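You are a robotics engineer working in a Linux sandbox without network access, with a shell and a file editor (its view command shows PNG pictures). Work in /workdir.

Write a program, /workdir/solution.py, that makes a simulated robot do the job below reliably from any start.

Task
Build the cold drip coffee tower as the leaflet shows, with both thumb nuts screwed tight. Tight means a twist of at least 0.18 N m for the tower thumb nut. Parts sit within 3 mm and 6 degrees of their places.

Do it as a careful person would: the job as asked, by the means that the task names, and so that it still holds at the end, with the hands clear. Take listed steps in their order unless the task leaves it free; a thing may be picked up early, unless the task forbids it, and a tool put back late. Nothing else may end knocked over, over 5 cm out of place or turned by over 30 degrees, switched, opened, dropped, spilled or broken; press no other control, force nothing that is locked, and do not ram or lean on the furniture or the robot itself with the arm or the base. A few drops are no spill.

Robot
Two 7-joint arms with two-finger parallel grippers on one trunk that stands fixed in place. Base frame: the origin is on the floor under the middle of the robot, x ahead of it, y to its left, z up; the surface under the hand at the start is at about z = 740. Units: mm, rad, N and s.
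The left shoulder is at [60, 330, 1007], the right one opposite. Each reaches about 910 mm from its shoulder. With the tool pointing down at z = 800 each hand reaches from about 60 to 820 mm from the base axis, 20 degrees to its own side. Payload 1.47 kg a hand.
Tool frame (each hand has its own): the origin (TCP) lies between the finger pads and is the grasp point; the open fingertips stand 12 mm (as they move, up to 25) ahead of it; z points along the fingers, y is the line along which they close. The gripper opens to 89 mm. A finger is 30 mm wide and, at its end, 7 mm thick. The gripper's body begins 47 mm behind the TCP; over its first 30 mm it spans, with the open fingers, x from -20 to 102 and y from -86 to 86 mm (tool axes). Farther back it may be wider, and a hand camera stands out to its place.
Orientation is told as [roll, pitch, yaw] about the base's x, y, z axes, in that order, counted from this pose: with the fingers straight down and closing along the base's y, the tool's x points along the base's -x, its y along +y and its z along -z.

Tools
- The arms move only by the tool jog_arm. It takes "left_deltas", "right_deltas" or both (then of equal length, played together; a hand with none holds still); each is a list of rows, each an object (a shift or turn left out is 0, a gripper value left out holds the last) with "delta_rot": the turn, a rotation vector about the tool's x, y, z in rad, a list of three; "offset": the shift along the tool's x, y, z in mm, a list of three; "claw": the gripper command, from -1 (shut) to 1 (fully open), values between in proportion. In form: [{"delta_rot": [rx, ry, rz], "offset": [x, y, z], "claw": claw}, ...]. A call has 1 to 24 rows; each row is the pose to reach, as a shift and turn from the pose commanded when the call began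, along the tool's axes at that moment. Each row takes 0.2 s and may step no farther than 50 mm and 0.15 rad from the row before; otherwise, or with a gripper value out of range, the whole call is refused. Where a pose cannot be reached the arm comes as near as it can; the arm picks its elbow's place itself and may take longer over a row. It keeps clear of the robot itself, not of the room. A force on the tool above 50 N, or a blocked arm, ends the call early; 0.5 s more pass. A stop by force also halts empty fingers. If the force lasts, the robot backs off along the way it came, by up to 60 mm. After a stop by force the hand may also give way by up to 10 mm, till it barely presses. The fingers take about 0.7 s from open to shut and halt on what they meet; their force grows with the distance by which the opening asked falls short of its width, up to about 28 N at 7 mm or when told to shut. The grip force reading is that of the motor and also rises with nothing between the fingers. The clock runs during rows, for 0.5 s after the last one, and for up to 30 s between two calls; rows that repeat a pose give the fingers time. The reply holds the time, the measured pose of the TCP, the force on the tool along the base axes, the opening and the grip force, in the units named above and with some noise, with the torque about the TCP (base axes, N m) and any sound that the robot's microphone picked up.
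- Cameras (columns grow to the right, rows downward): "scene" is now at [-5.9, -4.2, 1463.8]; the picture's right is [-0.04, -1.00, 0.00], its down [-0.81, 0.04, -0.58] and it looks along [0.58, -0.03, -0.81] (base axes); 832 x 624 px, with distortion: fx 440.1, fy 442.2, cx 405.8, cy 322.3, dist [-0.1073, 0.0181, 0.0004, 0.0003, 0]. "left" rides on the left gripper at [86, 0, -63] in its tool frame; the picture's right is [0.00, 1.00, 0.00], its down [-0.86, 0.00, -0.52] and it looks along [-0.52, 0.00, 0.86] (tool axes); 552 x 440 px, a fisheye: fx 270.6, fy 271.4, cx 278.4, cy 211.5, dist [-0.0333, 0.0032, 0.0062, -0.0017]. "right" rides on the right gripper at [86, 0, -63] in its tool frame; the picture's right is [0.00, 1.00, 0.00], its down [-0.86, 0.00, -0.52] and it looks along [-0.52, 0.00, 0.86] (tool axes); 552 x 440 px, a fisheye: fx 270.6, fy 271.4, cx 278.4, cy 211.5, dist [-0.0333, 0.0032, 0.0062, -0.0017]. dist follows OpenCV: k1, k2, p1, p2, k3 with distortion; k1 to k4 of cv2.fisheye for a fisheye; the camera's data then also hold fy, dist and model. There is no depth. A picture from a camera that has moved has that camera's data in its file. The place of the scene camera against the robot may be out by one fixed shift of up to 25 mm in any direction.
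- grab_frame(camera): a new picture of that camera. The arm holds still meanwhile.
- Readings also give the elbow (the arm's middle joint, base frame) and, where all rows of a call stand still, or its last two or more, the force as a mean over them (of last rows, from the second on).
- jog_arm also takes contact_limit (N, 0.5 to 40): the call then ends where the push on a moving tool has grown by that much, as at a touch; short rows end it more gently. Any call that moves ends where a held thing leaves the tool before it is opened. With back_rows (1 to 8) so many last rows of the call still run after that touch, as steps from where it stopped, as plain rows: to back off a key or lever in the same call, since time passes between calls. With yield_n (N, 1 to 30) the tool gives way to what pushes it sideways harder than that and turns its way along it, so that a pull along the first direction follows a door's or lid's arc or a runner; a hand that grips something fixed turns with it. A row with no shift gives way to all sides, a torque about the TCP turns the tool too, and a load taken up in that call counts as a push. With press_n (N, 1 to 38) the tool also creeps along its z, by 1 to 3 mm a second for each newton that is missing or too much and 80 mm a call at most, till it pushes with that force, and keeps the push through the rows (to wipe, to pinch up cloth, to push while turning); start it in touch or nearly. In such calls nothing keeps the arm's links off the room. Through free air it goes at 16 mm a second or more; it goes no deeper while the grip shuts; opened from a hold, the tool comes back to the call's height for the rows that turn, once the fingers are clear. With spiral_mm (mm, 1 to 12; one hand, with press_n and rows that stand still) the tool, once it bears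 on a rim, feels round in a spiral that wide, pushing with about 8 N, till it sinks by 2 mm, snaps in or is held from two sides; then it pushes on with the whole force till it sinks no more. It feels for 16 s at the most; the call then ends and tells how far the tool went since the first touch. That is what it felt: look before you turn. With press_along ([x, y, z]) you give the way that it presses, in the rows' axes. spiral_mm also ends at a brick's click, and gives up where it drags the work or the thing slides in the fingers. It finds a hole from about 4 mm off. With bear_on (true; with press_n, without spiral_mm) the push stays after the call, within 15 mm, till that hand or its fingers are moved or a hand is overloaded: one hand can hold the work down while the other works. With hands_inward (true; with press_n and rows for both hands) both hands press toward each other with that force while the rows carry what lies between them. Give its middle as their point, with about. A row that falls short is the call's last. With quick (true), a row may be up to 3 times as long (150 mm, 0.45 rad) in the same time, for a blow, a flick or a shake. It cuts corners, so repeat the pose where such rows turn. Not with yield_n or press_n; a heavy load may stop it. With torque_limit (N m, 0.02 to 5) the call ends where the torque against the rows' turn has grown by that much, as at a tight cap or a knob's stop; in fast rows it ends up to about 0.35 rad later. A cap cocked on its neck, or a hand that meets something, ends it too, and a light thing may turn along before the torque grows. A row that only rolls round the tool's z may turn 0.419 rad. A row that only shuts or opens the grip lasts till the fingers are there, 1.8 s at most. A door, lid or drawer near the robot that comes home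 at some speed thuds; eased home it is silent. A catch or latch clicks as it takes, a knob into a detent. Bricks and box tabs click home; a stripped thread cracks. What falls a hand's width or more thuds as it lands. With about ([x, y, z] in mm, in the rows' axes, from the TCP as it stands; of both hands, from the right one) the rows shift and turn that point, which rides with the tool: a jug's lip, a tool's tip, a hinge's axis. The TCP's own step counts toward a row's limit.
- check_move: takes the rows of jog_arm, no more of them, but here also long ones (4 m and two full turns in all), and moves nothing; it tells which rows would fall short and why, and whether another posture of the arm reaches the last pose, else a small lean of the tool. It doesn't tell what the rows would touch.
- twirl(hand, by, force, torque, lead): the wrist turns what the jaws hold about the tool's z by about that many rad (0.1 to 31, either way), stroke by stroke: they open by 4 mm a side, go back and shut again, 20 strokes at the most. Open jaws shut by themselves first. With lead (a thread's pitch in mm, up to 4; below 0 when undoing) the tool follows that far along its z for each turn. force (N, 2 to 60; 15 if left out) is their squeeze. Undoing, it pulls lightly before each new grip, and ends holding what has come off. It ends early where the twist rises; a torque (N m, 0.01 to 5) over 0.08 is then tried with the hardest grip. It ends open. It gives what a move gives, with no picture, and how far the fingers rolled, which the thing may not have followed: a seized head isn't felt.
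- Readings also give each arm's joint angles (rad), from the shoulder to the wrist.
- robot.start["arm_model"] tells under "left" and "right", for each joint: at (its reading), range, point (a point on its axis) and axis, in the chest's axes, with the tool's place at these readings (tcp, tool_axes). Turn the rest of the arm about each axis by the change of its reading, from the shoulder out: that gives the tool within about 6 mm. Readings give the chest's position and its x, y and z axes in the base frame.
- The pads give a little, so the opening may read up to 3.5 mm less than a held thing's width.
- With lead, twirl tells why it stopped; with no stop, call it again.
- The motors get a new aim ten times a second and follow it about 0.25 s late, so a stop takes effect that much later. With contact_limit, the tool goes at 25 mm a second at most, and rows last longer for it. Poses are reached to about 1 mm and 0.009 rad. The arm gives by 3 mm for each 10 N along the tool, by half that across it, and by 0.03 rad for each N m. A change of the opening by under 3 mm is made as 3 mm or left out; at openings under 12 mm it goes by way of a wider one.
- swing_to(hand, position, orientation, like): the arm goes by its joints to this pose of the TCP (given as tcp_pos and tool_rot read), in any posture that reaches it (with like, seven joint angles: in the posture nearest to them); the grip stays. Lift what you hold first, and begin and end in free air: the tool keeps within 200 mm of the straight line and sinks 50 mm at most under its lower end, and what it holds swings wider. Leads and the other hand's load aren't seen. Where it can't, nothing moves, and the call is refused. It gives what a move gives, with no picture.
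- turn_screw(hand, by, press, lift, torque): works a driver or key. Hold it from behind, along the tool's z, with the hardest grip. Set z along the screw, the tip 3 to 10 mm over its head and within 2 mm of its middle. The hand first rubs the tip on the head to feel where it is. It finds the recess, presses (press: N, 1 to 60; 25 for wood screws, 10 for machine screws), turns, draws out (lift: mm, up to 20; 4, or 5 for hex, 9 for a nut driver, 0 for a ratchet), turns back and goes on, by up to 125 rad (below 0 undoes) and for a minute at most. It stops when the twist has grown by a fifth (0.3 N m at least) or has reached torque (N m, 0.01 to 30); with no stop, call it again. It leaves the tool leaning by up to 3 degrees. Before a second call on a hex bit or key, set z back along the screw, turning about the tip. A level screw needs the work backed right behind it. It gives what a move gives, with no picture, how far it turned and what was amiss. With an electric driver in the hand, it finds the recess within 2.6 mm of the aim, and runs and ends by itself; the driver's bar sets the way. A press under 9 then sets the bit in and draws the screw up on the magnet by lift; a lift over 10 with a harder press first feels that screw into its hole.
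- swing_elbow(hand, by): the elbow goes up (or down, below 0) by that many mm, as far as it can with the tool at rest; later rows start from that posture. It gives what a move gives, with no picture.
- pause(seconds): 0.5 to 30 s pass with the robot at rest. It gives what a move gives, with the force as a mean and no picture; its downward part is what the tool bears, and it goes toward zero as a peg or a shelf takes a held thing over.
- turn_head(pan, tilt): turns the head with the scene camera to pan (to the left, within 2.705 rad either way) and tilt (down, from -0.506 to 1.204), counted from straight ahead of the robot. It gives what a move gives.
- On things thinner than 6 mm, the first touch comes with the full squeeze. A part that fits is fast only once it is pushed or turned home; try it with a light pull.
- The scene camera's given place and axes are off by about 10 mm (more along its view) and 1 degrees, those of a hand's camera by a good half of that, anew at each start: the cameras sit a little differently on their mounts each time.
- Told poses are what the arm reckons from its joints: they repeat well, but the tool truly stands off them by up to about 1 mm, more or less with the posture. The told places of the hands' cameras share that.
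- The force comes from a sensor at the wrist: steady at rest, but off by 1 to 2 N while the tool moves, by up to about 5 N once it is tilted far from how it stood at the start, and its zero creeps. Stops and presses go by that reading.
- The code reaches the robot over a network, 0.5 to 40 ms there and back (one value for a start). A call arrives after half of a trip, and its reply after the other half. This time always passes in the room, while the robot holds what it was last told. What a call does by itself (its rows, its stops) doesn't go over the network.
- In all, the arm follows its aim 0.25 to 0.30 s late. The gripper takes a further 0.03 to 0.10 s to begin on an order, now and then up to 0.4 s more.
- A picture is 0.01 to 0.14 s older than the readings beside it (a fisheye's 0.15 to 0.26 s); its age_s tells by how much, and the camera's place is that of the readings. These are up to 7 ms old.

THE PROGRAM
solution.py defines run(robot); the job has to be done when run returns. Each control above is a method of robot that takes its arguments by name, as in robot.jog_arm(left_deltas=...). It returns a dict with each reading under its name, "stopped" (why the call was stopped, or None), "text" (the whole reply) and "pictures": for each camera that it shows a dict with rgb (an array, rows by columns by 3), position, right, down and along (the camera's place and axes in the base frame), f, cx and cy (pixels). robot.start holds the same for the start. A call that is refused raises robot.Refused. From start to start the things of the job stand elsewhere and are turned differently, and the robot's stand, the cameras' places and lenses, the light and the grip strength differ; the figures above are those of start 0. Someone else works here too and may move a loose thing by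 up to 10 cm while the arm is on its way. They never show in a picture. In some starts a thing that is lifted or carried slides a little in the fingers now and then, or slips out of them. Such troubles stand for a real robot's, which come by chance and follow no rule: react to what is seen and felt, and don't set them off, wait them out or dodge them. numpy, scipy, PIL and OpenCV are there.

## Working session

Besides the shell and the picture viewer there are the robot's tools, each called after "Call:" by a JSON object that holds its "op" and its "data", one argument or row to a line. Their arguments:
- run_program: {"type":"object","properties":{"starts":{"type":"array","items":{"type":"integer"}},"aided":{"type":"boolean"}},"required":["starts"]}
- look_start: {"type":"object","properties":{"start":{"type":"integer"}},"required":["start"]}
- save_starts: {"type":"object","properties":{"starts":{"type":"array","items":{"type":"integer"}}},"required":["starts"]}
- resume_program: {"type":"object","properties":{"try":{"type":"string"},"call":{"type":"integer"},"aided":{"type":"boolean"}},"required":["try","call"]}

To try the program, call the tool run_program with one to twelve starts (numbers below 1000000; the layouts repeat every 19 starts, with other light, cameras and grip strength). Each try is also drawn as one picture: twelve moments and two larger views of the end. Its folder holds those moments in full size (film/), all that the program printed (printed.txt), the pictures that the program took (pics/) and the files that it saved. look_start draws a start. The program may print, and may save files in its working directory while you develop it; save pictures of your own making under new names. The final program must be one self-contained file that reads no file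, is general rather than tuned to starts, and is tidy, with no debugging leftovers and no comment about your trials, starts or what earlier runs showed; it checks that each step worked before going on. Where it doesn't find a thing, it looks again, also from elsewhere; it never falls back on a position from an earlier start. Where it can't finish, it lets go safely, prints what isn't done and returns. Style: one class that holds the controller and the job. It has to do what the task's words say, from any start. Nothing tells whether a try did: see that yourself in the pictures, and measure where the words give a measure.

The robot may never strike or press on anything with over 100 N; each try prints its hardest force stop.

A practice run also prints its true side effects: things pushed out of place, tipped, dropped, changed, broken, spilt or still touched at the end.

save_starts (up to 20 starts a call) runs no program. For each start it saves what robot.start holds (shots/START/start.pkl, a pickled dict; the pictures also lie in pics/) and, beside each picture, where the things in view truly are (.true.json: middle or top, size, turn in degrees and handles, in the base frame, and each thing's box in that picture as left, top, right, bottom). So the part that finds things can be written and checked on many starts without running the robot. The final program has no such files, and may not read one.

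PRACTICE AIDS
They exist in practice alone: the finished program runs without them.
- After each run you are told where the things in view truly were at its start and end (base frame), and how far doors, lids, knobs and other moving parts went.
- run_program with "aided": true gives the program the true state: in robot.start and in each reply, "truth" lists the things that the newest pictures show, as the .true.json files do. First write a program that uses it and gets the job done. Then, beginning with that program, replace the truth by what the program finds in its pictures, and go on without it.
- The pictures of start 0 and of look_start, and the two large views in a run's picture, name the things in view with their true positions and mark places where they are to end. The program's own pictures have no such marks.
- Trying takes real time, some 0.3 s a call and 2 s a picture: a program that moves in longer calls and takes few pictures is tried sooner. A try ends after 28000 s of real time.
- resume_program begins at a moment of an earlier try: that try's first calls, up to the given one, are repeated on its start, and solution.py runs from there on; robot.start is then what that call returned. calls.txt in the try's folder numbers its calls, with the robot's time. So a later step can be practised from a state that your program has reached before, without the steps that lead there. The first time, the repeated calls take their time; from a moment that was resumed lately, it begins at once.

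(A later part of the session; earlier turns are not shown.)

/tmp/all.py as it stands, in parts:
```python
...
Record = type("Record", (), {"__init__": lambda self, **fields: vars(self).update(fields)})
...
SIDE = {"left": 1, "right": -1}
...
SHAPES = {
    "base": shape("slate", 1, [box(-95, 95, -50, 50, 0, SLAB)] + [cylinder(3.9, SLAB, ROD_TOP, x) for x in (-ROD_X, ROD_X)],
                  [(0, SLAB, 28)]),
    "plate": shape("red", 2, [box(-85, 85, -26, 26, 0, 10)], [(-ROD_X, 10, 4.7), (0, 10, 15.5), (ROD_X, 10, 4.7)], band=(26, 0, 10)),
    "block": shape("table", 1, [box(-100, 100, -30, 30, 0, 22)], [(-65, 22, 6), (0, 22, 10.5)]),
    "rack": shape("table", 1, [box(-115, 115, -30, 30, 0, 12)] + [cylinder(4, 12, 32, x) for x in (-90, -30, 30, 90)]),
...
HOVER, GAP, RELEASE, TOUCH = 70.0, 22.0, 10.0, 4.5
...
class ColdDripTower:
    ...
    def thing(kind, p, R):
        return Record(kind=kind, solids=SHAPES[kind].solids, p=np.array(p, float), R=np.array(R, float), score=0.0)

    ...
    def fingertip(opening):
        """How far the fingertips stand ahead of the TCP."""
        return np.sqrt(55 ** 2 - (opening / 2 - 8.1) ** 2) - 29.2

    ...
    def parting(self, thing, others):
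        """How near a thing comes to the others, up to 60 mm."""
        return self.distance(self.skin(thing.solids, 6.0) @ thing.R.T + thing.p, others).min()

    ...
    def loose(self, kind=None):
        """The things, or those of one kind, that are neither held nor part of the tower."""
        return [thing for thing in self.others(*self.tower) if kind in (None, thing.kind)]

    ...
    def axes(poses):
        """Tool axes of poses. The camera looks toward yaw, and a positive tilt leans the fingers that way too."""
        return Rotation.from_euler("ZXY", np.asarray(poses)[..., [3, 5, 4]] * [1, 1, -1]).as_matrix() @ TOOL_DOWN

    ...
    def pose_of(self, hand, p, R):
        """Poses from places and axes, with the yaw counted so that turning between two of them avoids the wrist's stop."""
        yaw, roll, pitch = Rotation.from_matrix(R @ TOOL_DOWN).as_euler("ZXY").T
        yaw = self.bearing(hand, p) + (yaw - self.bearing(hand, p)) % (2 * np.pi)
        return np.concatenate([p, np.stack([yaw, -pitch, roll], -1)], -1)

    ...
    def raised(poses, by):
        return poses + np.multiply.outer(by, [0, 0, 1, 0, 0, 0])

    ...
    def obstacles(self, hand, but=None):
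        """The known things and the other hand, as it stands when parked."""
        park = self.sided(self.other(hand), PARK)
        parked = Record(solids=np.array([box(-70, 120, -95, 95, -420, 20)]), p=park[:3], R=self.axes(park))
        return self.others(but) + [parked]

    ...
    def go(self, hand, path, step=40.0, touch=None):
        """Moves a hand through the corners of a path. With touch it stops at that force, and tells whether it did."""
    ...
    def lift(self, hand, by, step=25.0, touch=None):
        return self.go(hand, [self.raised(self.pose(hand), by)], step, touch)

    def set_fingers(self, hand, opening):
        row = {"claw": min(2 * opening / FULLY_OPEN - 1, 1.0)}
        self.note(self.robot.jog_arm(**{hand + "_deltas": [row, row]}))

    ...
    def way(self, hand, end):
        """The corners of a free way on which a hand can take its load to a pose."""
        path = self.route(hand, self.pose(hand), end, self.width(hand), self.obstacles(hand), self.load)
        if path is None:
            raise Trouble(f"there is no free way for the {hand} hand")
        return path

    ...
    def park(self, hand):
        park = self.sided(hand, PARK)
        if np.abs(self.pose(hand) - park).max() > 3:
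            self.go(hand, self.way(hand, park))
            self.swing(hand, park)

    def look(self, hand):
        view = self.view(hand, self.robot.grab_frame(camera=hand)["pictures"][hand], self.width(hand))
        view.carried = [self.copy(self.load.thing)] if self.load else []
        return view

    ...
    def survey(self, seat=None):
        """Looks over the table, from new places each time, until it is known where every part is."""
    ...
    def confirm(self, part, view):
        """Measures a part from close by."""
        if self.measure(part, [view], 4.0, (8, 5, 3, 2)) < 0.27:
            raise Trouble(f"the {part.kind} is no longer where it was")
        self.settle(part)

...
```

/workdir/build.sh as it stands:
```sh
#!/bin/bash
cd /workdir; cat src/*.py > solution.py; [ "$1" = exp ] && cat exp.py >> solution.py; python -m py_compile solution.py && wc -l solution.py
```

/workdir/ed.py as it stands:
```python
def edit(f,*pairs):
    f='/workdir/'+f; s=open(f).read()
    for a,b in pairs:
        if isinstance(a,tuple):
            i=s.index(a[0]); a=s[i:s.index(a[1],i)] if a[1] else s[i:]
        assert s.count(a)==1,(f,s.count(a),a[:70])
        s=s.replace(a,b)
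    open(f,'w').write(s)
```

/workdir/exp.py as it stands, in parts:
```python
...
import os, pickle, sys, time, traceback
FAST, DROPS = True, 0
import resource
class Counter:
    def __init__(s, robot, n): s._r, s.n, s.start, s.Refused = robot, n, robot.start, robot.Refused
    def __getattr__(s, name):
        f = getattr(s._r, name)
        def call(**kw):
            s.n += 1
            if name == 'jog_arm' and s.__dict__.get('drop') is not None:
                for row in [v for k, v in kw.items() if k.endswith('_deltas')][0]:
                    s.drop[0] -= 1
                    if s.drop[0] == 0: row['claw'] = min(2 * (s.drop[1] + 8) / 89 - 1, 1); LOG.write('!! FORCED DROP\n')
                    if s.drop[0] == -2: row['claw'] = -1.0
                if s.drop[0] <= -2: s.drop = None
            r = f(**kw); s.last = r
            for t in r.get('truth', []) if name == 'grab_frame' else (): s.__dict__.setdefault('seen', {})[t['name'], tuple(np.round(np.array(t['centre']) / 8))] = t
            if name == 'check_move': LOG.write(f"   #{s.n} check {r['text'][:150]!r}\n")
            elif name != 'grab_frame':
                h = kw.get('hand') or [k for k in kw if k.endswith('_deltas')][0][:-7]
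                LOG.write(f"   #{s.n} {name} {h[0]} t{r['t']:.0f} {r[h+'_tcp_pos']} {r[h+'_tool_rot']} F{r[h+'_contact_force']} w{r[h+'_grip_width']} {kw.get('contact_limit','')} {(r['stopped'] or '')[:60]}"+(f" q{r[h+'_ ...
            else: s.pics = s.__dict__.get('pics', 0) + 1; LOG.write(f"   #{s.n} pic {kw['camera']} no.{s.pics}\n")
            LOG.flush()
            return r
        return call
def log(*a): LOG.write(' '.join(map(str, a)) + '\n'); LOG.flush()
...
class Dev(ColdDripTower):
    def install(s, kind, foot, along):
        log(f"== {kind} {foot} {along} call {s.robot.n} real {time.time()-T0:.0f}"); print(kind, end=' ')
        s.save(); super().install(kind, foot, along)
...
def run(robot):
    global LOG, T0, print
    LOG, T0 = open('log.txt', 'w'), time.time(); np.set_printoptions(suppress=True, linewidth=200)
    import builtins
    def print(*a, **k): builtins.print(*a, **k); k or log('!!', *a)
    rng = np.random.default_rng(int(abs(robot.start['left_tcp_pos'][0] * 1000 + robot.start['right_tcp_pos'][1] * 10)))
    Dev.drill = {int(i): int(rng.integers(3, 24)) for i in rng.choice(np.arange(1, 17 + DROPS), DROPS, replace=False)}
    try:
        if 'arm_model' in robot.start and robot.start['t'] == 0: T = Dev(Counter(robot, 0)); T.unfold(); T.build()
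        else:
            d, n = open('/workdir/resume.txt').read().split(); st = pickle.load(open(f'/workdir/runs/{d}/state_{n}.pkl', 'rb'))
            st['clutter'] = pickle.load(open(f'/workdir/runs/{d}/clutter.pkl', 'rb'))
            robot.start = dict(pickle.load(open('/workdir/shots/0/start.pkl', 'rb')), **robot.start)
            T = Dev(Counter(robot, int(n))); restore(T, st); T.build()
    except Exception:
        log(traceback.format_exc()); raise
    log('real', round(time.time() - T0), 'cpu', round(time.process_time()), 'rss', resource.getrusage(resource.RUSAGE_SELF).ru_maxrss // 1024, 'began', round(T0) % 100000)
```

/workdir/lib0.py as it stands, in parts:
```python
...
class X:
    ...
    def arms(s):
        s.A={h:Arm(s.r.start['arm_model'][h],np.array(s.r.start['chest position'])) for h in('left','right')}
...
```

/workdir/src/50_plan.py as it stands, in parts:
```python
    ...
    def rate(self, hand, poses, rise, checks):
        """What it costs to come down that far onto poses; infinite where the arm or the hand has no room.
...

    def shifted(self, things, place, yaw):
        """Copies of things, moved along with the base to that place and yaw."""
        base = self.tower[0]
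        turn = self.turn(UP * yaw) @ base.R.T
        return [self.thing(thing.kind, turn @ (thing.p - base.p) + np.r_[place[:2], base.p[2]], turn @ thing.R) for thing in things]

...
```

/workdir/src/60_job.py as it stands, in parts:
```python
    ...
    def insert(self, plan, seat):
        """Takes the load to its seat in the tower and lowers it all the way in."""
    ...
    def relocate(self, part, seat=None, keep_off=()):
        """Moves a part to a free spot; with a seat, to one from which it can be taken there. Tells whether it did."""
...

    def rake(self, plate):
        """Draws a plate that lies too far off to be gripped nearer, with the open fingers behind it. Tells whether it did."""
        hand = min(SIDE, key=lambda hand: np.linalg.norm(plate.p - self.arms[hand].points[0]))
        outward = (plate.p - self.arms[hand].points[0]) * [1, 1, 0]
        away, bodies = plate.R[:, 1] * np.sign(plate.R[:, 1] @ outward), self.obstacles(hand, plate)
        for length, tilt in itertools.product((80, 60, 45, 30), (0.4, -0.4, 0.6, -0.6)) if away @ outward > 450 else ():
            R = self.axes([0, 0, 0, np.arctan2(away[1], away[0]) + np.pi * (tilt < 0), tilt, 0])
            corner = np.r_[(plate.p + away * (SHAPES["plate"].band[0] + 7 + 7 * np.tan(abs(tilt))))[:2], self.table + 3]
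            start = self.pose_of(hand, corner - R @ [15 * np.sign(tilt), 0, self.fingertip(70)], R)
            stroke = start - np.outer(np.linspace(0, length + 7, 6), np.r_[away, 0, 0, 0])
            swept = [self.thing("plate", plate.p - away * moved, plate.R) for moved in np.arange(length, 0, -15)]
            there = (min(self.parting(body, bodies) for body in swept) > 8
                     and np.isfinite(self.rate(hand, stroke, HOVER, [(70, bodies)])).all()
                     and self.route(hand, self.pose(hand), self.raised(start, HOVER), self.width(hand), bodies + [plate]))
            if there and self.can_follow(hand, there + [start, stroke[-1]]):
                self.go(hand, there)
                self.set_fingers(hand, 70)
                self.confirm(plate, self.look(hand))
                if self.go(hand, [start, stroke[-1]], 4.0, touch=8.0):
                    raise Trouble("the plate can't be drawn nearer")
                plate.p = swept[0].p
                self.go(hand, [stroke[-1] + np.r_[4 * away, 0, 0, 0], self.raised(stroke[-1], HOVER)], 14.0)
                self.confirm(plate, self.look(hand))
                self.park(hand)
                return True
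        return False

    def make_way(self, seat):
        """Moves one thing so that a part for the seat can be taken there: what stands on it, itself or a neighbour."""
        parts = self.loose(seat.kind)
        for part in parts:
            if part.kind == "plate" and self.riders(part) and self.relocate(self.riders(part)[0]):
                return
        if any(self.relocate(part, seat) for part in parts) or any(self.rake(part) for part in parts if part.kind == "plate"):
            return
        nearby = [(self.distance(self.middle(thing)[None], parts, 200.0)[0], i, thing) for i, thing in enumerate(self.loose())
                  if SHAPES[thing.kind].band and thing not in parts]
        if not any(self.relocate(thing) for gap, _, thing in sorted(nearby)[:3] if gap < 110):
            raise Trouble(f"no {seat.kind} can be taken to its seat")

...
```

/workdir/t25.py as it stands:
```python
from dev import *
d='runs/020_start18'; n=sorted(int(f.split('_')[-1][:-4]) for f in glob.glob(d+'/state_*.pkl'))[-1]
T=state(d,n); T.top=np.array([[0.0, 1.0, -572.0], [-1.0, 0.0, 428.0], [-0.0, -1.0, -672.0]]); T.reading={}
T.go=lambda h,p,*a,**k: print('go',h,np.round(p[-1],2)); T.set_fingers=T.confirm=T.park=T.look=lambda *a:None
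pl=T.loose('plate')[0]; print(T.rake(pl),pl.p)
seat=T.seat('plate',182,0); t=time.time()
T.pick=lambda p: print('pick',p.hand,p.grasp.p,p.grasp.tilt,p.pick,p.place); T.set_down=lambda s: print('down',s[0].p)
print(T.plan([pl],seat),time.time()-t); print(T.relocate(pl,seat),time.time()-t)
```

```bash
cd /workdir; export OMP_NUM_THREADS=1; cat > /tmp/e.py <<'E'
import sys; sys.path.insert(0,'/workdir')
from ed import edit
edit('src/60_job.py',
(('    def rake(self, plate):','    def make_way'),'''    def rake(self, plate):
        """Draws a plate that lies too far off to be gripped nearer, with the shut fingers behind it. Tells whether it did."""
        plan = self.plan_rake(plate)
        if plan:
            self.go(plan.hand, self.way(plan.hand, self.raised(plan.start, HOVER)))
            self.set_fingers(plan.hand, 0)
            self.confirm(plate, self.look(plan.hand))
            self.go(plan.hand, [self.raised(plan.start, HOVER - 5)])
            if not self.go(plan.hand, [plan.start], 4.0, touch=6.0):
                self.go(plan.hand, [plan.end], 4.0, touch=10.0)
            self.lift(plan.hand, HOVER, 10.0)
            self.things.remove(plate)
            self.park(plan.hand)
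            self.survey()
        return bool(plan)

'''))
edit('src/50_plan.py',
('''    def shifted(self, things, place, yaw):''','''    def plan_rake(self, plate):
        """The hand and the ends of the longest free stroke that draws a far plate toward the robot by its far side, or None."""
        hand = min(SIDE, key=lambda hand: np.linalg.norm(plate.p - self.arms[hand].points[0]))
        outward = (plate.p - self.arms[hand].points[0]) * [1, 1, 0]
        away, bodies = plate.R[:, 1] * np.sign(plate.R[:, 1] @ outward), self.obstacles(hand, plate)
        askew, tilts = np.array(list(itertools.product(np.linspace(-1, 1, 9), (0.25, -0.25, 0.4, -0.4, 0.6, -0.6)))).T
        R = self.axes(np.c_[np.zeros((len(tilts), 3)), np.arctan2(away[1], away[0]) + askew + np.pi * (tilts < 0), tilts, 0 * tilts])
        corner = np.r_[(plate.p + away * (SHAPES["plate"].band[0] + 17))[:2], self.table + 3]
        starts = self.pose_of(hand, corner - R[:, :, 0] * 15 * np.sign(tilts)[:, None] - R[:, :, 2] * self.fingertip(0), R)
        cost = np.abs(askew) + self.rate(hand, starts, HOVER, [(0, bodies + [plate])])
        plan, stroke = None, np.r_[away, 0, 0, 0]
        for length in range(10, 91, 10) if away @ outward > 450 else ():
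            cost += self.rate(hand, starts - (length + 10) * stroke, HOVER, [(0, bodies)]) / 9
            if not np.isfinite(cost.min()) or self.parting(self.thing("plate", plate.p - length * away, plate.R), bodies) < 10:
                break
            plan = Record(hand=hand, start=starts[cost.argmin()], end=starts[cost.argmin()] - (length + 10) * stroke)
        return plan

    def shifted(self, things, place, yaw):'''))
E
python /tmp/e.py; cat > t26.py <<'E'
exec(open('t25.py').read().split('pl=T.loose')[0])
pl=T.loose('plate')[0]; p=T.plan_rake(pl); print(p and vars(p))
seat=T.seat('plate',182,0); t=time.time(); pl.p=pl.p+(p.end-p.start)[:3]*(1-10/np.linalg.norm((p.end-p.start)[:3]))
T.pick=lambda p: print('pick',p.hand,p.grasp.p,p.grasp.tilt,p.pick,p.place); T.set_down=lambda s: print('down',s[0].p)
print(pl.p,T.plan([pl],seat),time.time()-t); print(T.relocate(pl,seat),time.time()-t)
E
python t26.py
```

```text
{'hand': 'right', 'start': array([833.44, -89.77, 772.27,   4.09,  -0.6 ,   0.  ]), 'end': array([763.55, -85.85, 772.27,   4.09,  -0.6 ,   0.  ])}
[731.68 -82.51 740.  ] <dev.Record object at 0x7fa1a7220b90> 2.2622623443603516
pick right [51.91  0.   55.84] -0.4188790204786391 [ 727.76 -152.54  769.9     4.66   -0.42    0.  ] [489.86 280.   769.9    3.14  -0.42   0.  ]
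down [560. 280. 740.]
True 22.015013933181763
```

```bash
cd /workdir; cat > /tmp/e.py <<'E'
import sys; sys.path.insert(0,'/workdir')
from ed import edit
edit('exp.py',('FAST, DROPS = True, 0','FAST, DROPS = True, 3'),
("    def print(*a, **k): builtins.print(*a, **k); k or log('!!', *a)\n","""    said = []
    def print(*a, **k):
        builtins.print(*a, **k); k or log('!!', *a); k or said.append(a)
        if not k and (said[-2:] == [a, a] and 'slipped' not in a[0] or time.time() - T0 > 3000): raise Enough()
"""),
("    except Exception:\n","    except Enough: pass\n    except Exception:\n"),
("class Counter:","class Enough(BaseException): pass\nclass Counter:"),
("print(kind, end=' ')","print(kind[:3], end=' ')"))
E
python /tmp/e.py; ./build.sh exp
```

```text
1788 solution.py
```

Call:
{"op": "run_program", "data": {
  "starts": [18,6,12,13,14,16,17,1,4,7,8,10],
  "aided": true
}}

```text
start 18: the program ran to its end; ended at 1166 s after 616 calls; force stops 0; side effects: drip funnel is still touched; picture: runs/021_start18/film.png
truly, at the start (base frame, mm): drip tower base middle [636.0, -18.0, 842.0], turned -87.0 degrees; coffee beaker middle [608.0, 233.0, 767.0], turned -31.0 degrees; beaker funnel middle [527.0, -27.0, 747.0], turned -142.0 degrees; amber filter cup middle [504.0, -118.0, 761.0], turned 142.0 degrees; mesh basket middle [462.0, -283.0, 758.0], turned -26.0 degrees; spreader lid middle [572.0, -518.0, 748.0], turned -105.0 degrees; brass drip nozzle middle [809.0, -120.0, 766.0], turned -89.0 degrees; blue water flask middle [731.0, -262.0, 781.0], turned -86.0 degrees; wooden flask lid middle [591.0, -379.0, 775.0], turned -75.0 degrees; tower post middle [469.0, 249.0, 777.0], turned -32.0 degrees; tower post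 middle [485.0, 203.0, 777.0], turned -10.0 degrees; tower post middle [546.0, 16.0, 777.0], turned -176.0 degrees; tower post middle [692.0, 386.0, 777.0], turned -112.0 degrees; tower plate middle [791.0, -87.0, 745.0], turned -93.0 degrees; tower plate middle [713.0, -344.0, 745.0], turned -115.0 degrees; tower thumb nut middle [594.0, 119.0, 747.0], turned 36.0 degrees
truly, at the end (base frame, mm): drip tower base middle [636.0, -18.0, 842.0], turned -87.0 degrees; coffee beaker middle [637.0, -19.0, 783.0], turned 162.0 degrees; beaker funnel middle [640.0, -21.0, 841.0], turned -129.0 degrees; amber filter cup middle [504.0, -118.0, 761.0], turned 142.0 degrees; mesh basket middle [462.0, -283.0, 758.0], turned -26.0 degrees; spreader lid middle [572.0, -518.0, 748.0], turned -105.0 degrees; brass drip nozzle middle [809.0, -120.0, 766.0], turned -89.0 degrees; blue water flask middle [731.0, -262.0, 781.0], turned -86.0 degrees; wooden flask lid middle [591.0, -379.0, 775.0], turned -75.0 degrees; tower post middle [469.0, 249.0, 777.0], turned -32.0 degrees; tower post middle [485.0, 203.0, 777.0], turned -10.0 degrees; tower post middle [546.0, 16.0, 777.0], turned -176.0 degrees; tower post middle [692.0, 386.0, 777.0], turned -112.0 degrees; tower plate middle [791.0, -87.0, 745.0], turned -93.0 degrees; tower plate middle [713.0, -344.0, 745.0], turned -115.0 degrees; tower thumb nut middle [594.0, 119.0, 747.0], turned 36.0 degrees
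bea Setback: the beaker slipped out of the fingers
bea Setback: the beaker slipped out of the fingers
bea fun Setback: the funnel slipped out of the fingers
fun Setback: the funnel does not go into its seat
fun Setback: the funnel slipped out of the fingers
fun Setback: the funnel does not go into its seat
fun Setback: the funnel does not go into its seat

start 6: the program ran to its end; ended at 1352 s after 691 calls; force stops 0; side effects: none; picture: runs/021_start6/film.png
truly, at the start (base frame, mm): drip tower base middle [579.0, -117.0, 842.0], turned 0.0 degrees; coffee beaker middle [772.0, -67.0, 767.0], turned -39.0 degrees; beaker funnel middle [542.0, 100.0, 747.0], turned 137.0 degrees; amber filter cup middle [607.0, -224.0, 761.0], turned -36.0 degrees; mesh basket middle [658.0, -314.0, 758.0], turned 6.0 degrees; spreader lid middle [525.0, -335.0, 748.0], turned 3.0 degrees; brass drip nozzle middle [471.0, -552.0, 756.0], turned -31.0 degrees; blue water flask middle [717.0, -427.0, 781.0], turned 74.0 degrees; wooden flask lid middle [611.0, -528.0, 775.0], turned -92.0 degrees; tower post middle [488.0, 71.0, 777.0], turned 87.0 degrees; tower post middle [691.0, 256.0, 777.0], turned 28.0 degrees; tower post middle [499.0, -3.0, 777.0], turned 43.0 degrees; tower post middle [502.0, 200.0, 777.0], turned -130.0 degrees; tower plate middle [635.0, 42.0, 745.0], turned -97.0 degrees; tower plate middle [706.0, -461.0, 745.0], turned -83.0 degrees; tower thumb nut middle [559.0, 203.0, 747.0], turned 151.0 degrees
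truly, at the end (base frame, mm): drip tower base middle [579.0, -117.0, 842.0], turned 0.0 degrees; coffee beaker middle [578.0, -116.0, 783.0], turned -17.0 degrees; beaker funnel middle [578.0, -117.0, 812.0], turned 136.0 degrees; amber filter cup middle [579.0, -115.0, 860.0], turned -36.0 degrees; mesh basket middle [579.0, -116.0, 872.0], turned 6.0 degrees; spreader lid middle [579.0, -115.0, 893.0], turned 3.0 degrees; brass drip nozzle middle [499.0, -380.0, 757.0], turned -31.0 degrees; blue water flask middle [500.0, -280.0, 771.0], turned 74.0 degrees; wooden flask lid middle [611.0, -528.0, 775.0], turned -92.0 degrees; tower post middle [645.0, -117.0, 799.0], turned 77.0 degrees; tower post middle [645.0, -117.0, 884.0], turned 39.0 degrees; tower post middle [513.0, -117.0, 799.0], turned 42.0 degrees; tower post middle [513.0, -116.0, 884.0], turned -133.0 degrees; tower plate middle [579.0, -116.0, 842.0], turned 180.0 degrees; tower plate middle [580.0, -116.0, 927.0], turned -1.0 degrees; tower thumb nut middle [565.0, 55.0, 752.0], turned 106.0 degrees
bea fun pos pos Setback: the post slipped out of the fingers
pos pla cup bas spr pos pos pla nut nut Setback: the nut slipped out of the fingers
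nut Setback: the nut slipped out of the fingers
nut Setback: nothing bears the nut in its seat
nut Setback: the nut slipped out of the fingers
nut Setback: the nut is no longer where it was
nut Setback: the nut is no longer where it was

start 12: the program ran to its end; ended at 1078 s after 540 calls; force stops 0; side effects: none; picture: runs/021_start12/film.png
truly, at the start (base frame, mm): drip tower base middle [622.0, 54.0, 842.0], turned -86.0 degrees; coffee beaker middle [470.0, 55.0, 767.0], turned 173.0 degrees; beaker funnel middle [399.0, 148.0, 747.0], turned -66.0 degrees; amber filter cup middle [505.0, -60.0, 761.0], turned -39.0 degrees; mesh basket middle [434.0, -384.0, 758.0], turned 96.0 degrees; spreader lid middle [374.0, -261.0, 748.0], turned -16.0 degrees; brass drip nozzle middle [376.0, 0.0, 756.0], turned -16.0 degrees; blue water flask middle [719.0, -311.0, 771.0], turned -100.0 degrees; wooden flask lid middle [538.0, -286.0, 775.0], turned -62.0 degrees; tower post middle [540.0, 439.0, 777.0], turned 117.0 degrees; tower post middle [490.0, 297.0, 777.0], turned 158.0 degrees; tower post middle [719.0, 218.0, 777.0], turned -107.0 degrees; tower post middle [474.0, 157.0, 777.0], turned -179.0 degrees; tower plate middle [544.0, 257.0, 745.0], turned -97.0 degrees; tower plate middle [678.0, -159.0, 745.0], turned -86.0 degrees; tower thumb nut middle [742.0, 393.0, 747.0], turned -26.0 degrees
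truly, at the end (base frame, mm): drip tower base middle [622.0, 53.0, 842.0], turned -86.0 degrees; coffee beaker middle [621.0, 53.0, 783.0], turned 175.0 degrees; beaker funnel middle [621.0, 53.0, 812.0], turned -54.0 degrees; amber filter cup middle [623.0, 53.0, 860.0], turned -36.0 degrees; mesh basket middle [623.0, 52.0, 872.0], turned 100.0 degrees; spreader lid middle [624.0, 52.0, 893.0], turned -13.0 degrees; brass drip nozzle middle [622.0, 54.0, 930.0], turned -50.0 degrees; blue water flask middle [622.0, 54.0, 966.0], turned -57.0 degrees; wooden flask lid middle [622.0, 54.0, 1004.0], turned -81.0 degrees; tower post middle [618.0, 119.0, 799.0], turned 166.0 degrees; tower post middle [618.0, 119.0, 884.0], turned 164.0 degrees; tower post middle [626.0, -13.0, 884.0], turned -102.0 degrees; tower post middle [626.0, -13.0, 799.0], turned 93.0 degrees; tower plate middle [623.0, 53.0, 842.0], turned -86.0 degrees; tower plate middle [623.0, 54.0, 927.0], turned -86.0 degrees; tower thumb nut middle [618.0, 119.0, 946.0], turned -13.0 degrees
bea fun pos pos pla Setback: the plate slipped out of the fingers
pla Setback: the fingers met something on the way to the plate
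pla cup bas spr pos pos pla nut nut noz fla Setback: the flask slipped out of the fingers
fla lid The tower is built and both nuts are tight.

start 13: the program ran to its end; ended at 562 s after 260 calls; force stops 0; side effects: drip carafe broken; picture: runs/021_start13/film.png
truly, at the start (base frame, mm): drip tower base middle [531.0, 26.0, 842.0], turned -97.0 degrees; coffee beaker middle [405.0, 420.0, 767.0], turned 126.0 degrees; beaker funnel middle [682.0, 36.0, 747.0], turned -66.0 degrees; amber filter cup middle [392.0, -294.0, 761.0], turned 125.0 degrees; mesh basket middle [604.0, -135.0, 758.0], turned 145.0 degrees; spreader lid middle [399.0, -55.0, 748.0], turned 108.0 degrees; brass drip nozzle middle [509.0, -481.0, 756.0], turned -40.0 degrees; blue water flask middle [500.0, -211.0, 770.0], turned -176.0 degrees; wooden flask lid middle [478.0, -404.0, 775.0], turned -94.0 degrees; tower post middle [687.0, 125.0, 777.0], turned -69.0 degrees; tower post middle [699.0, 161.0, 777.0], turned 89.0 degrees; tower post middle [626.0, 243.0, 789.0], turned -117.0 degrees; tower post middle [707.0, -132.0, 777.0], turned -79.0 degrees; tower plate middle [420.0, 232.0, 745.0], turned -123.0 degrees; tower plate middle [646.0, -431.0, 745.0], turned -78.0 degrees; tower thumb nut middle [549.0, 250.0, 747.0], turned 97.0 degrees
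truly, at the end (base frame, mm): drip tower base middle [531.0, 26.0, 842.0], turned -97.0 degrees; coffee beaker middle [-8003.0, -13997.0, -59973.0], turned 122.0 degrees; beaker funnel middle [682.0, 36.0, 747.0], turned -66.0 degrees; amber filter cup middle [392.0, -294.0, 761.0], turned 125.0 degrees; mesh basket middle [604.0, -135.0, 758.0], turned 145.0 degrees; spreader lid middle [399.0, -55.0, 748.0], turned 108.0 degrees; brass drip nozzle middle [509.0, -481.0, 756.0], turned -40.0 degrees; blue water flask middle [500.0, -211.0, 770.0], turned -176.0 degrees; wooden flask lid middle [478.0, -404.0, 775.0], turned -94.0 degrees; tower post middle [687.0, 125.0, 777.0], turned -69.0 degrees; tower post middle [699.0, 161.0, 777.0], turned 89.0 degrees; tower post middle [626.0, 243.0, 789.0], turned -117.0 degrees; tower post middle [707.0, -132.0, 777.0], turned -79.0 degrees; tower plate middle [420.0, 232.0, 745.0], turned -123.0 degrees; tower plate middle [646.0, -431.0, 745.0], turned -78.0 degrees; tower thumb nut middle [549.0, 250.0, 747.0], turned 97.0 degrees
bea Setback: the beaker slipped out of the fingers
bea Setback: no beaker was found
bea Setback: no beaker was found

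start 14: the program ran to its end; ended at 1119 s after 568 calls; force stops 0; side effects: none; picture: runs/021_start14/film.png
truly, at the start (base frame, mm): drip tower base middle [452.0, 74.0, 842.0], turned 85.0 degrees; coffee beaker middle [325.0, 240.0, 767.0], turned 79.0 degrees; beaker funnel middle [278.0, 374.0, 747.0], turned -175.0 degrees; amber filter cup middle [297.0, -40.0, 761.0], turned -143.0 degrees; mesh basket middle [314.0, -265.0, 758.0], turned 54.0 degrees; spreader lid middle [383.0, -392.0, 748.0], turned 156.0 degrees; brass drip nozzle middle [499.0, -83.0, 759.0], turned -101.0 degrees; blue water flask middle [496.0, -204.0, 766.0], turned 91.0 degrees; wooden flask lid middle [408.0, -221.0, 775.0], turned -100.0 degrees; tower post middle [341.0, 506.0, 777.0], turned 76.0 degrees; tower post middle [404.0, 429.0, 787.0], turned -13.0 degrees; tower post middle [318.0, 430.0, 777.0], turned -81.0 degrees; tower post middle [452.0, 270.0, 777.0], turned -70.0 degrees; tower plate middle [433.0, 461.0, 745.0], turned -98.0 degrees; tower plate middle [576.0, -202.0, 745.0], turned -94.0 degrees; tower thumb nut middle [462.0, 244.0, 747.0], turned -151.0 degrees
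truly, at the end (base frame, mm): drip tower base middle [452.0, 74.0, 842.0], turned 85.0 degrees; coffee beaker middle [453.0, 73.0, 783.0], turned 74.0 degrees; beaker funnel middle [453.0, 73.0, 812.0], turned -158.0 degrees; amber filter cup middle [453.0, 73.0, 860.0], turned -148.0 degrees; mesh basket middle [454.0, 74.0, 872.0], turned 50.0 degrees; spreader lid middle [454.0, 74.0, 893.0], turned 148.0 degrees; brass drip nozzle middle [453.0, 74.0, 930.0], turned -128.0 degrees; blue water flask middle [453.0, 74.0, 966.0], turned 147.0 degrees; wooden flask lid middle [411.0, -201.0, 777.0], turned 125.0 degrees; tower post middle [457.0, 140.0, 884.0], turned 76.0 degrees; tower post middle [446.0, 8.0, 799.0], turned -18.0 degrees; tower post middle [446.0, 8.0, 884.0], turned -82.0 degrees; tower post middle [458.0, 139.0, 799.0], turned -86.0 degrees; tower plate middle [453.0, 73.0, 842.0], turned -95.0 degrees; tower plate middle [452.0, 74.0, 927.0], turned -95.0 degrees; tower thumb nut middle [458.0, 140.0, 946.0], turned -158.0 degrees
bea fun pos pos pla Setback: the plate slipped out of the fingers
pla cup bas spr Setback: the spreader slipped out of the fingers
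spr pos pos pla nut nut noz fla lid Setback: the lid slipped out of the fingers
lid Setback: no lid can be taken to its seat
lid Setback: no lid can be taken to its seat

start 16: the program ran to its end; ended at 336 s after 171 calls; force stops 0; side effects: none; picture: runs/021_start16/film.png
truly, at the start (base frame, mm): drip tower base middle [641.0, 50.0, 842.0], turned -9.0 degrees; coffee beaker middle [728.0, 176.0, 767.0], turned -83.0 degrees; beaker funnel middle [497.0, 421.0, 747.0], turned -98.0 degrees; amber filter cup middle [425.0, 163.0, 761.0], turned 29.0 degrees; mesh basket middle [550.0, -437.0, 758.0], turned 22.0 degrees; spreader lid middle [446.0, -226.0, 748.0], turned -149.0 degrees; brass drip nozzle middle [622.0, -189.0, 756.0], turned 39.0 degrees; blue water flask middle [384.0, -348.0, 771.0], turned 45.0 degrees; wooden flask lid middle [542.0, -352.0, 775.0], turned -90.0 degrees; tower post middle [616.0, 416.0, 777.0], turned -63.0 degrees; tower post middle [467.0, 334.0, 777.0], turned 119.0 degrees; tower post middle [405.0, 453.0, 777.0], turned -86.0 degrees; tower post middle [636.0, 469.0, 777.0], turned 75.0 degrees; tower plate middle [519.0, 241.0, 745.0], turned -92.0 degrees; tower plate middle [656.0, -356.0, 745.0], turned 113.0 degrees; tower thumb nut middle [575.0, 277.0, 747.0], turned 87.0 degrees
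truly, at the end (base frame, mm): drip tower base middle [560.0, 63.0, 842.0], turned -9.0 degrees; coffee beaker middle [660.0, 128.0, 766.0], turned -92.0 degrees; beaker funnel middle [497.0, 421.0, 747.0], turned -98.0 degrees; amber filter cup middle [425.0, 163.0, 761.0], turned 29.0 degrees; mesh basket middle [550.0, -437.0, 758.0], turned 22.0 degrees; spreader lid middle [446.0, -226.0, 748.0], turned -149.0 degrees; brass drip nozzle middle [622.0, -189.0, 756.0], turned 39.0 degrees; blue water flask middle [384.0, -348.0, 771.0], turned 45.0 degrees; wooden flask lid middle [542.0, -352.0, 775.0], turned -90.0 degrees; tower post middle [616.0, 416.0, 777.0], turned -63.0 degrees; tower post middle [467.0, 334.0, 777.0], turned 119.0 degrees; tower post middle [405.0, 453.0, 777.0], turned -86.0 degrees; tower post middle [636.0, 469.0, 777.0], turned 75.0 degrees; tower plate middle [519.0, 241.0, 745.0], turned -92.0 degrees; tower plate middle [656.0, -356.0, 745.0], turned 113.0 degrees; tower thumb nut middle [575.0, 277.0, 747.0], turned 87.0 degrees
bea Setback: the beaker slipped out of the fingers
bea Setback: no beaker can be taken to its seat
bea Setback: no beaker can be taken to its seat

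start 17: the program ran to its end; ended at 838 s after 420 calls; force stops 0; side effects: none; picture: runs/021_start17/film.png
truly, at the start (base frame, mm): drip tower base middle [446.0, 2.0, 842.0], turned 70.0 degrees; coffee beaker middle [343.0, 254.0, 767.0], turned -133.0 degrees; beaker funnel middle [355.0, 432.0, 747.0], turned -136.0 degrees; amber filter cup middle [324.0, -16.0, 761.0], turned -178.0 degrees; mesh basket middle [660.0, -74.0, 758.0], turned 151.0 degrees; spreader lid middle [488.0, -406.0, 748.0], turned 27.0 degrees; brass drip nozzle middle [332.0, -361.0, 756.0], turned -146.0 degrees; blue water flask middle [620.0, -271.0, 781.0], turned 68.0 degrees; wooden flask lid middle [434.0, -308.0, 775.0], turned -85.0 degrees; tower post middle [447.0, 414.0, 777.0], turned -21.0 degrees; tower post middle [540.0, 155.0, 777.0], turned -162.0 degrees; tower post middle [686.0, 310.0, 777.0], turned -17.0 degrees; tower post middle [556.0, 467.0, 777.0], turned 67.0 degrees; tower plate middle [594.0, 66.0, 745.0], turned -80.0 degrees; tower plate middle [632.0, -340.0, 745.0], turned 107.0 degrees; tower thumb nut middle [386.0, 539.0, 747.0], turned -57.0 degrees
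truly, at the end (base frame, mm): drip tower base middle [446.0, 3.0, 842.0], turned 70.0 degrees; coffee beaker middle [447.0, 2.0, 783.0], turned -130.0 degrees; beaker funnel middle [448.0, 1.0, 812.0], turned -133.0 degrees; amber filter cup middle [447.0, 2.0, 860.0], turned 174.0 degrees; mesh basket middle [447.0, 3.0, 872.0], turned 153.0 degrees; spreader lid middle [447.0, 3.0, 893.0], turned 29.0 degrees; brass drip nozzle middle [332.0, -361.0, 756.0], turned -146.0 degrees; blue water flask middle [620.0, -271.0, 781.0], turned 68.0 degrees; wooden flask lid middle [434.0, -308.0, 775.0], turned -85.0 degrees; tower post middle [469.0, 65.0, 799.0], turned -20.0 degrees; tower post middle [311.0, 43.0, 750.0], turned 75.0 degrees; tower post middle [423.0, -59.0, 884.0], turned -3.0 degrees; tower post middle [424.0, -59.0, 799.0], turned 73.0 degrees; tower plate middle [447.0, 3.0, 842.0], turned -110.0 degrees; tower plate middle [632.0, -340.0, 745.0], turned 107.0 degrees; tower thumb nut middle [386.0, 539.0, 747.0], turned -57.0 degrees
bea fun pos pos pla cup Setback: the cup is no longer where it was
cup bas spr pos Setback: the post slipped out of the fingers
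pos Setback: the post slipped out of the fingers
pos pos Setback: no post can be taken to its seat
pos Setback: no post can be taken to its seat

start 1: the program ran to its end; ended at 1308 s after 663 calls; force stops 0; side effects: drip nut1 is still touched; picture: runs/021_start1/film.png
truly, at the start (base frame, mm): drip tower base middle [610.0, -150.0, 842.0], turned -90.0 degrees; coffee beaker middle [741.0, -90.0, 767.0], turned 9.0 degrees; beaker funnel middle [833.0, 97.0, 747.0], turned 129.0 degrees; amber filter cup middle [457.0, -496.0, 761.0], turned 77.0 degrees; mesh basket middle [423.0, -407.0, 758.0], turned -177.0 degrees; spreader lid middle [495.0, -635.0, 748.0], turned 69.0 degrees; brass drip nozzle middle [487.0, -293.0, 756.0], turned 12.0 degrees; blue water flask middle [483.0, -203.0, 771.0], turned 39.0 degrees; wooden flask lid middle [574.0, -482.0, 775.0], turned -85.0 degrees; tower post middle [557.0, 59.0, 787.0], turned -153.0 degrees; tower post middle [509.0, -6.0, 777.0], turned -65.0 degrees; tower post middle [440.0, 7.0, 777.0], turned 72.0 degrees; tower post middle [392.0, 216.0, 777.0], turned -94.0 degrees; tower plate middle [563.0, 125.0, 745.0], turned -91.0 degrees; tower plate middle [673.0, -507.0, 745.0], turned -107.0 degrees; tower thumb nut middle [462.0, 262.0, 747.0], turned 75.0 degrees
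truly, at the end (base frame, mm): drip tower base middle [610.0, -150.0, 842.0], turned -90.0 degrees; coffee beaker middle [610.0, -150.0, 783.0], turned 13.0 degrees; beaker funnel middle [610.0, -150.0, 812.0], turned 107.0 degrees; amber filter cup middle [611.0, -150.0, 860.0], turned 86.0 degrees; mesh basket middle [611.0, -150.0, 872.0], turned -178.0 degrees; spreader lid middle [611.0, -151.0, 893.0], turned 68.0 degrees; brass drip nozzle middle [487.0, -293.0, 756.0], turned 12.0 degrees; blue water flask middle [483.0, -203.0, 771.0], turned 39.0 degrees; wooden flask lid middle [574.0, -482.0, 775.0], turned -85.0 degrees; tower post middle [610.0, -216.0, 799.0], turned -153.0 degrees; tower post middle [610.0, -85.0, 884.0], turned -66.0 degrees; tower post middle [610.0, -84.0, 799.0], turned 141.0 degrees; tower post middle [610.0, -216.0, 884.0], turned -98.0 degrees; tower plate middle [610.0, -149.0, 842.0], turned -90.0 degrees; tower plate middle [610.0, -151.0, 927.0], turned -89.0 degrees; tower thumb nut middle [610.0, -84.0, 940.0], turned -99.0 degrees
bea Setback: the beaker is no longer where it was
bea fun pos pos pla cup Setback: the cup slipped out of the fingers
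cup bas spr pos pos pla Setback: the plate slipped out of the fingers
pla nut nut Setback: the nut slipped out of the fingers
nut Setback: the nut slipped out of the fingers
nut Setback: nothing bears the nut in its seat
nut Setback: nothing bears the nut in its seat

start 4: the program ran to its end; ended at 1312 s after 673 calls; force stops 0; side effects: none; picture: runs/021_start4/film.png
truly, at the start (base frame, mm): drip tower base middle [510.0, 4.0, 842.0], turned -90.0 degrees; coffee beaker middle [353.0, 40.0, 767.0], turned 147.0 degrees; beaker funnel middle [461.0, 403.0, 747.0], turned 84.0 degrees; amber filter cup middle [617.0, 17.0, 761.0], turned -85.0 degrees; mesh basket middle [392.0, -84.0, 758.0], turned -20.0 degrees; spreader lid middle [350.0, -367.0, 748.0], turned 138.0 degrees; brass drip nozzle middle [412.0, -445.0, 756.0], turned 23.0 degrees; blue water flask middle [364.0, -259.0, 771.0], turned -37.0 degrees; wooden flask lid middle [495.0, -331.0, 775.0], turned -76.0 degrees; tower post middle [586.0, 284.0, 750.0], turned -89.0 degrees; tower post middle [433.0, 202.0, 777.0], turned 38.0 degrees; tower post middle [431.0, 27.0, 777.0], turned -46.0 degrees; tower post middle [594.0, 72.0, 777.0], turned -131.0 degrees; tower plate middle [520.0, 249.0, 745.0], turned -78.0 degrees; tower plate middle [596.0, -282.0, 745.0], turned 81.0 degrees; tower thumb nut middle [326.0, 241.0, 747.0], turned 31.0 degrees
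truly, at the end (base frame, mm): drip tower base middle [511.0, 4.0, 842.0], turned -90.0 degrees; coffee beaker middle [510.0, 4.0, 783.0], turned 147.0 degrees; beaker funnel middle [509.0, 3.0, 812.0], turned 83.0 degrees; amber filter cup middle [511.0, 4.0, 860.0], turned -86.0 degrees; mesh basket middle [512.0, 5.0, 872.0], turned -21.0 degrees; spreader lid middle [512.0, 5.0, 893.0], turned 137.0 degrees; brass drip nozzle middle [511.0, 4.0, 930.0], turned 91.0 degrees; blue water flask middle [511.0, 3.0, 966.0], turned -38.0 degrees; wooden flask lid middle [511.0, 3.0, 1004.0], turned -76.0 degrees; tower post middle [510.0, 70.0, 884.0], turned 114.0 degrees; tower post middle [511.0, -62.0, 799.0], turned -63.0 degrees; tower post middle [510.0, -62.0, 884.0], turned -25.0 degrees; tower post middle [511.0, 70.0, 799.0], turned -154.0 degrees; tower plate middle [511.0, 4.0, 927.0], turned -90.0 degrees; tower plate middle [511.0, 5.0, 842.0], turned 90.0 degrees; tower thumb nut middle [511.0, 70.0, 946.0], turned 31.0 degrees
bea Setback: the basket is no longer where it was
bea fun pos pos pla cup bas Setback: the flask is no longer where it was
bas spr pos pos Setback: the post slipped out of the fingers
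pos pla nut nut noz Setback: the nozzle slipped out of the fingers
noz Setback: the left arm fell short of a pose
noz fla lid The tower is built and both nuts are tight.

start 7: the program ran to its end; ended at 291 s after 137 calls; force stops 0; side effects: drip carafe broken; picture: runs/021_start7/film.png
truly, at the start (base frame, mm): drip tower base middle [458.0, 27.0, 842.0], turned -98.0 degrees; coffee beaker middle [305.0, 355.0, 767.0], turned 129.0 degrees; beaker funnel middle [327.0, 265.0, 747.0], turned -20.0 degrees; amber filter cup middle [298.0, 68.0, 761.0], turned -49.0 degrees; mesh basket middle [308.0, -156.0, 758.0], turned -65.0 degrees; spreader lid middle [286.0, -401.0, 748.0], turned -119.0 degrees; brass drip nozzle middle [327.0, -8.0, 756.0], turned 93.0 degrees; blue water flask middle [292.0, -272.0, 771.0], turned -153.0 degrees; wooden flask lid middle [418.0, -361.0, 775.0], turned -95.0 degrees; tower post middle [569.0, 408.0, 777.0], turned 149.0 degrees; tower post middle [489.0, 328.0, 777.0], turned -177.0 degrees; tower post middle [499.0, 270.0, 777.0], turned -153.0 degrees; tower post middle [325.0, 454.0, 777.0], turned -99.0 degrees; tower plate middle [415.0, 255.0, 745.0], turned -97.0 degrees; tower plate middle [676.0, 94.0, 745.0], turned 0.0 degrees; tower thumb nut middle [641.0, 302.0, 747.0], turned -89.0 degrees
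truly, at the end (base frame, mm): drip tower base middle [458.0, 27.0, 842.0], turned -98.0 degrees; beaker funnel middle [326.0, 265.0, 747.0], turned -20.0 degrees; amber filter cup middle [298.0, 68.0, 761.0], turned -49.0 degrees; mesh basket middle [308.0, -156.0, 758.0], turned -65.0 degrees; spreader lid middle [286.0, -401.0, 748.0], turned -119.0 degrees; brass drip nozzle middle [327.0, -8.0, 756.0], turned 93.0 degrees; blue water flask middle [292.0, -272.0, 771.0], turned -153.0 degrees; wooden flask lid middle [418.0, -361.0, 775.0], turned -95.0 degrees; tower post middle [489.0, 328.0, 777.0], turned -177.0 degrees; tower post middle [499.0, 270.0, 777.0], turned -153.0 degrees; tower post middle [325.0, 454.0, 777.0], turned -99.0 degrees; tower plate middle [416.0, 254.0, 745.0], turned -97.0 degrees; tower plate middle [676.0, 94.0, 745.0], turned 0.0 degrees; tower thumb nut middle [641.0, 302.0, 747.0], turned -89.0 degrees; tower thumb nut middle [321.0, 191.0, 747.0], turned -7.0 degrees; drilled wooden block middle [424.0, -293.0, 751.0], turned -95.0 degrees
bea Setback: the beaker slipped out of the fingers
bea Setback: the beaker is no longer where it was
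bea Setback: the beaker is no longer where it was

start 8: the program ran to its end; ended at 1158 s after 574 calls; force stops 0; side effects: none; picture: runs/021_start8/film.png
truly, at the start (base frame, mm): drip tower base middle [641.0, 102.0, 842.0], turned 89.0 degrees; coffee beaker middle [429.0, 435.0, 767.0], turned 45.0 degrees; beaker funnel middle [395.0, 146.0, 747.0], turned -81.0 degrees; amber filter cup middle [499.0, 75.0, 761.0], turned 79.0 degrees; mesh basket middle [360.0, -235.0, 758.0], turned -21.0 degrees; spreader lid middle [456.0, -419.0, 748.0], turned 96.0 degrees; brass drip nozzle middle [600.0, -358.0, 756.0], turned -126.0 degrees; blue water flask middle [557.0, -209.0, 770.0], turned -131.0 degrees; wooden flask lid middle [456.0, -273.0, 775.0], turned -107.0 degrees; tower post middle [384.0, 297.0, 777.0], turned -149.0 degrees; tower post middle [343.0, 210.0, 777.0], turned 127.0 degrees; tower post middle [581.0, 278.0, 777.0], turned 102.0 degrees; tower post middle [392.0, 75.0, 777.0], turned -21.0 degrees; tower plate middle [501.0, 214.0, 745.0], turned -74.0 degrees; tower plate middle [616.0, -154.0, 745.0], turned 82.0 degrees; tower thumb nut middle [733.0, 301.0, 747.0], turned -100.0 degrees
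truly, at the end (base frame, mm): drip tower base middle [643.0, 101.0, 842.0], turned 88.0 degrees; coffee beaker middle [643.0, 101.0, 783.0], turned 47.0 degrees; beaker funnel middle [643.0, 102.0, 812.0], turned -85.0 degrees; amber filter cup middle [643.0, 100.0, 860.0], turned 75.0 degrees; mesh basket middle [644.0, 100.0, 872.0], turned -24.0 degrees; spreader lid middle [644.0, 100.0, 893.0], turned 82.0 degrees; brass drip nozzle middle [643.0, 100.0, 930.0], turned -117.0 degrees; blue water flask middle [643.0, 100.0, 966.0], turned -114.0 degrees; wooden flask lid middle [643.0, 100.0, 1004.0], turned -99.0 degrees; tower post middle [645.0, 167.0, 799.0], turned -69.0 degrees; tower post middle [646.0, 167.0, 884.0], turned 123.0 degrees; tower post middle [640.0, 35.0, 884.0], turned 100.0 degrees; tower post middle [640.0, 35.0, 799.0], turned -99.0 degrees; tower plate middle [643.0, 100.0, 842.0], turned -92.0 degrees; tower plate middle [643.0, 100.0, 927.0], turned 88.0 degrees; tower thumb nut middle [640.0, 35.0, 946.0], turned -95.0 degrees
bea Setback: no beaker can be taken to its seat
bea fun pos pos pla cup Setback: the cup slipped out of the fingers
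cup Setback: the cup slipped out of the fingers
bas spr pos pos pla nut Setback: the nut slipped out of the fingers
nut nut noz fla lid The tower is built and both nuts are tight.

start 10: the program ran to its end; ended at 842 s after 422 calls; force stops 0; side effects: none; picture: runs/021_start10/film.png
truly, at the start (base frame, mm): drip tower base middle [633.0, -48.0, 842.0], turned 168.0 degrees; coffee beaker middle [385.0, 363.0, 767.0], turned 162.0 degrees; beaker funnel middle [427.0, -77.0, 747.0], turned 171.0 degrees; amber filter cup middle [394.0, -306.0, 761.0], turned -48.0 degrees; mesh basket middle [605.0, -399.0, 758.0], turned -108.0 degrees; spreader lid middle [486.0, -447.0, 748.0], turned 95.0 degrees; brass drip nozzle middle [438.0, -460.0, 756.0], turned 171.0 degrees; blue water flask middle [680.0, -202.0, 781.0], turned 63.0 degrees; wooden flask lid middle [522.0, -329.0, 775.0], turned -75.0 degrees; tower post middle [537.0, 445.0, 777.0], turned 104.0 degrees; tower post middle [486.0, 172.0, 787.0], turned 30.0 degrees; tower post middle [437.0, 114.0, 787.0], turned 97.0 degrees; tower post middle [720.0, 235.0, 777.0], turned 0.0 degrees; tower plate middle [462.0, 176.0, 745.0], turned -110.0 degrees; tower plate middle [681.0, -231.0, 745.0], turned -64.0 degrees; tower thumb nut middle [437.0, 298.0, 747.0], turned -14.0 degrees
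truly, at the end (base frame, mm): drip tower base middle [579.0, -38.0, 842.0], turned 168.0 degrees; coffee beaker middle [580.0, -37.0, 783.0], turned 162.0 degrees; beaker funnel middle [580.0, -36.0, 812.0], turned -175.0 degrees; amber filter cup middle [580.0, -37.0, 860.0], turned -48.0 degrees; mesh basket middle [580.0, -37.0, 872.0], turned -109.0 degrees; spreader lid middle [580.0, -36.0, 893.0], turned 94.0 degrees; brass drip nozzle middle [438.0, -460.0, 756.0], turned 171.0 degrees; blue water flask middle [680.0, -202.0, 781.0], turned 63.0 degrees; wooden flask lid middle [522.0, -329.0, 775.0], turned -75.0 degrees; tower post middle [515.0, -24.0, 799.0], turned 137.0 degrees; tower post middle [640.0, 51.0, 750.0], turned 110.0 degrees; tower post middle [644.0, -51.0, 799.0], turned -152.0 degrees; tower post middle [644.0, -51.0, 884.0], turned -31.0 degrees; tower plate middle [579.0, -37.0, 842.0], turned 168.0 degrees; tower plate middle [681.0, -231.0, 745.0], turned -64.0 degrees; tower thumb nut middle [437.0, 298.0, 747.0], turned -14.0 degrees
bea fun pos Setback: the post slipped out of the fingers
pos pos pla cup bas spr pos pos Setback: no post can be taken to its seat
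pos Setback: no post can be taken to its seat
```

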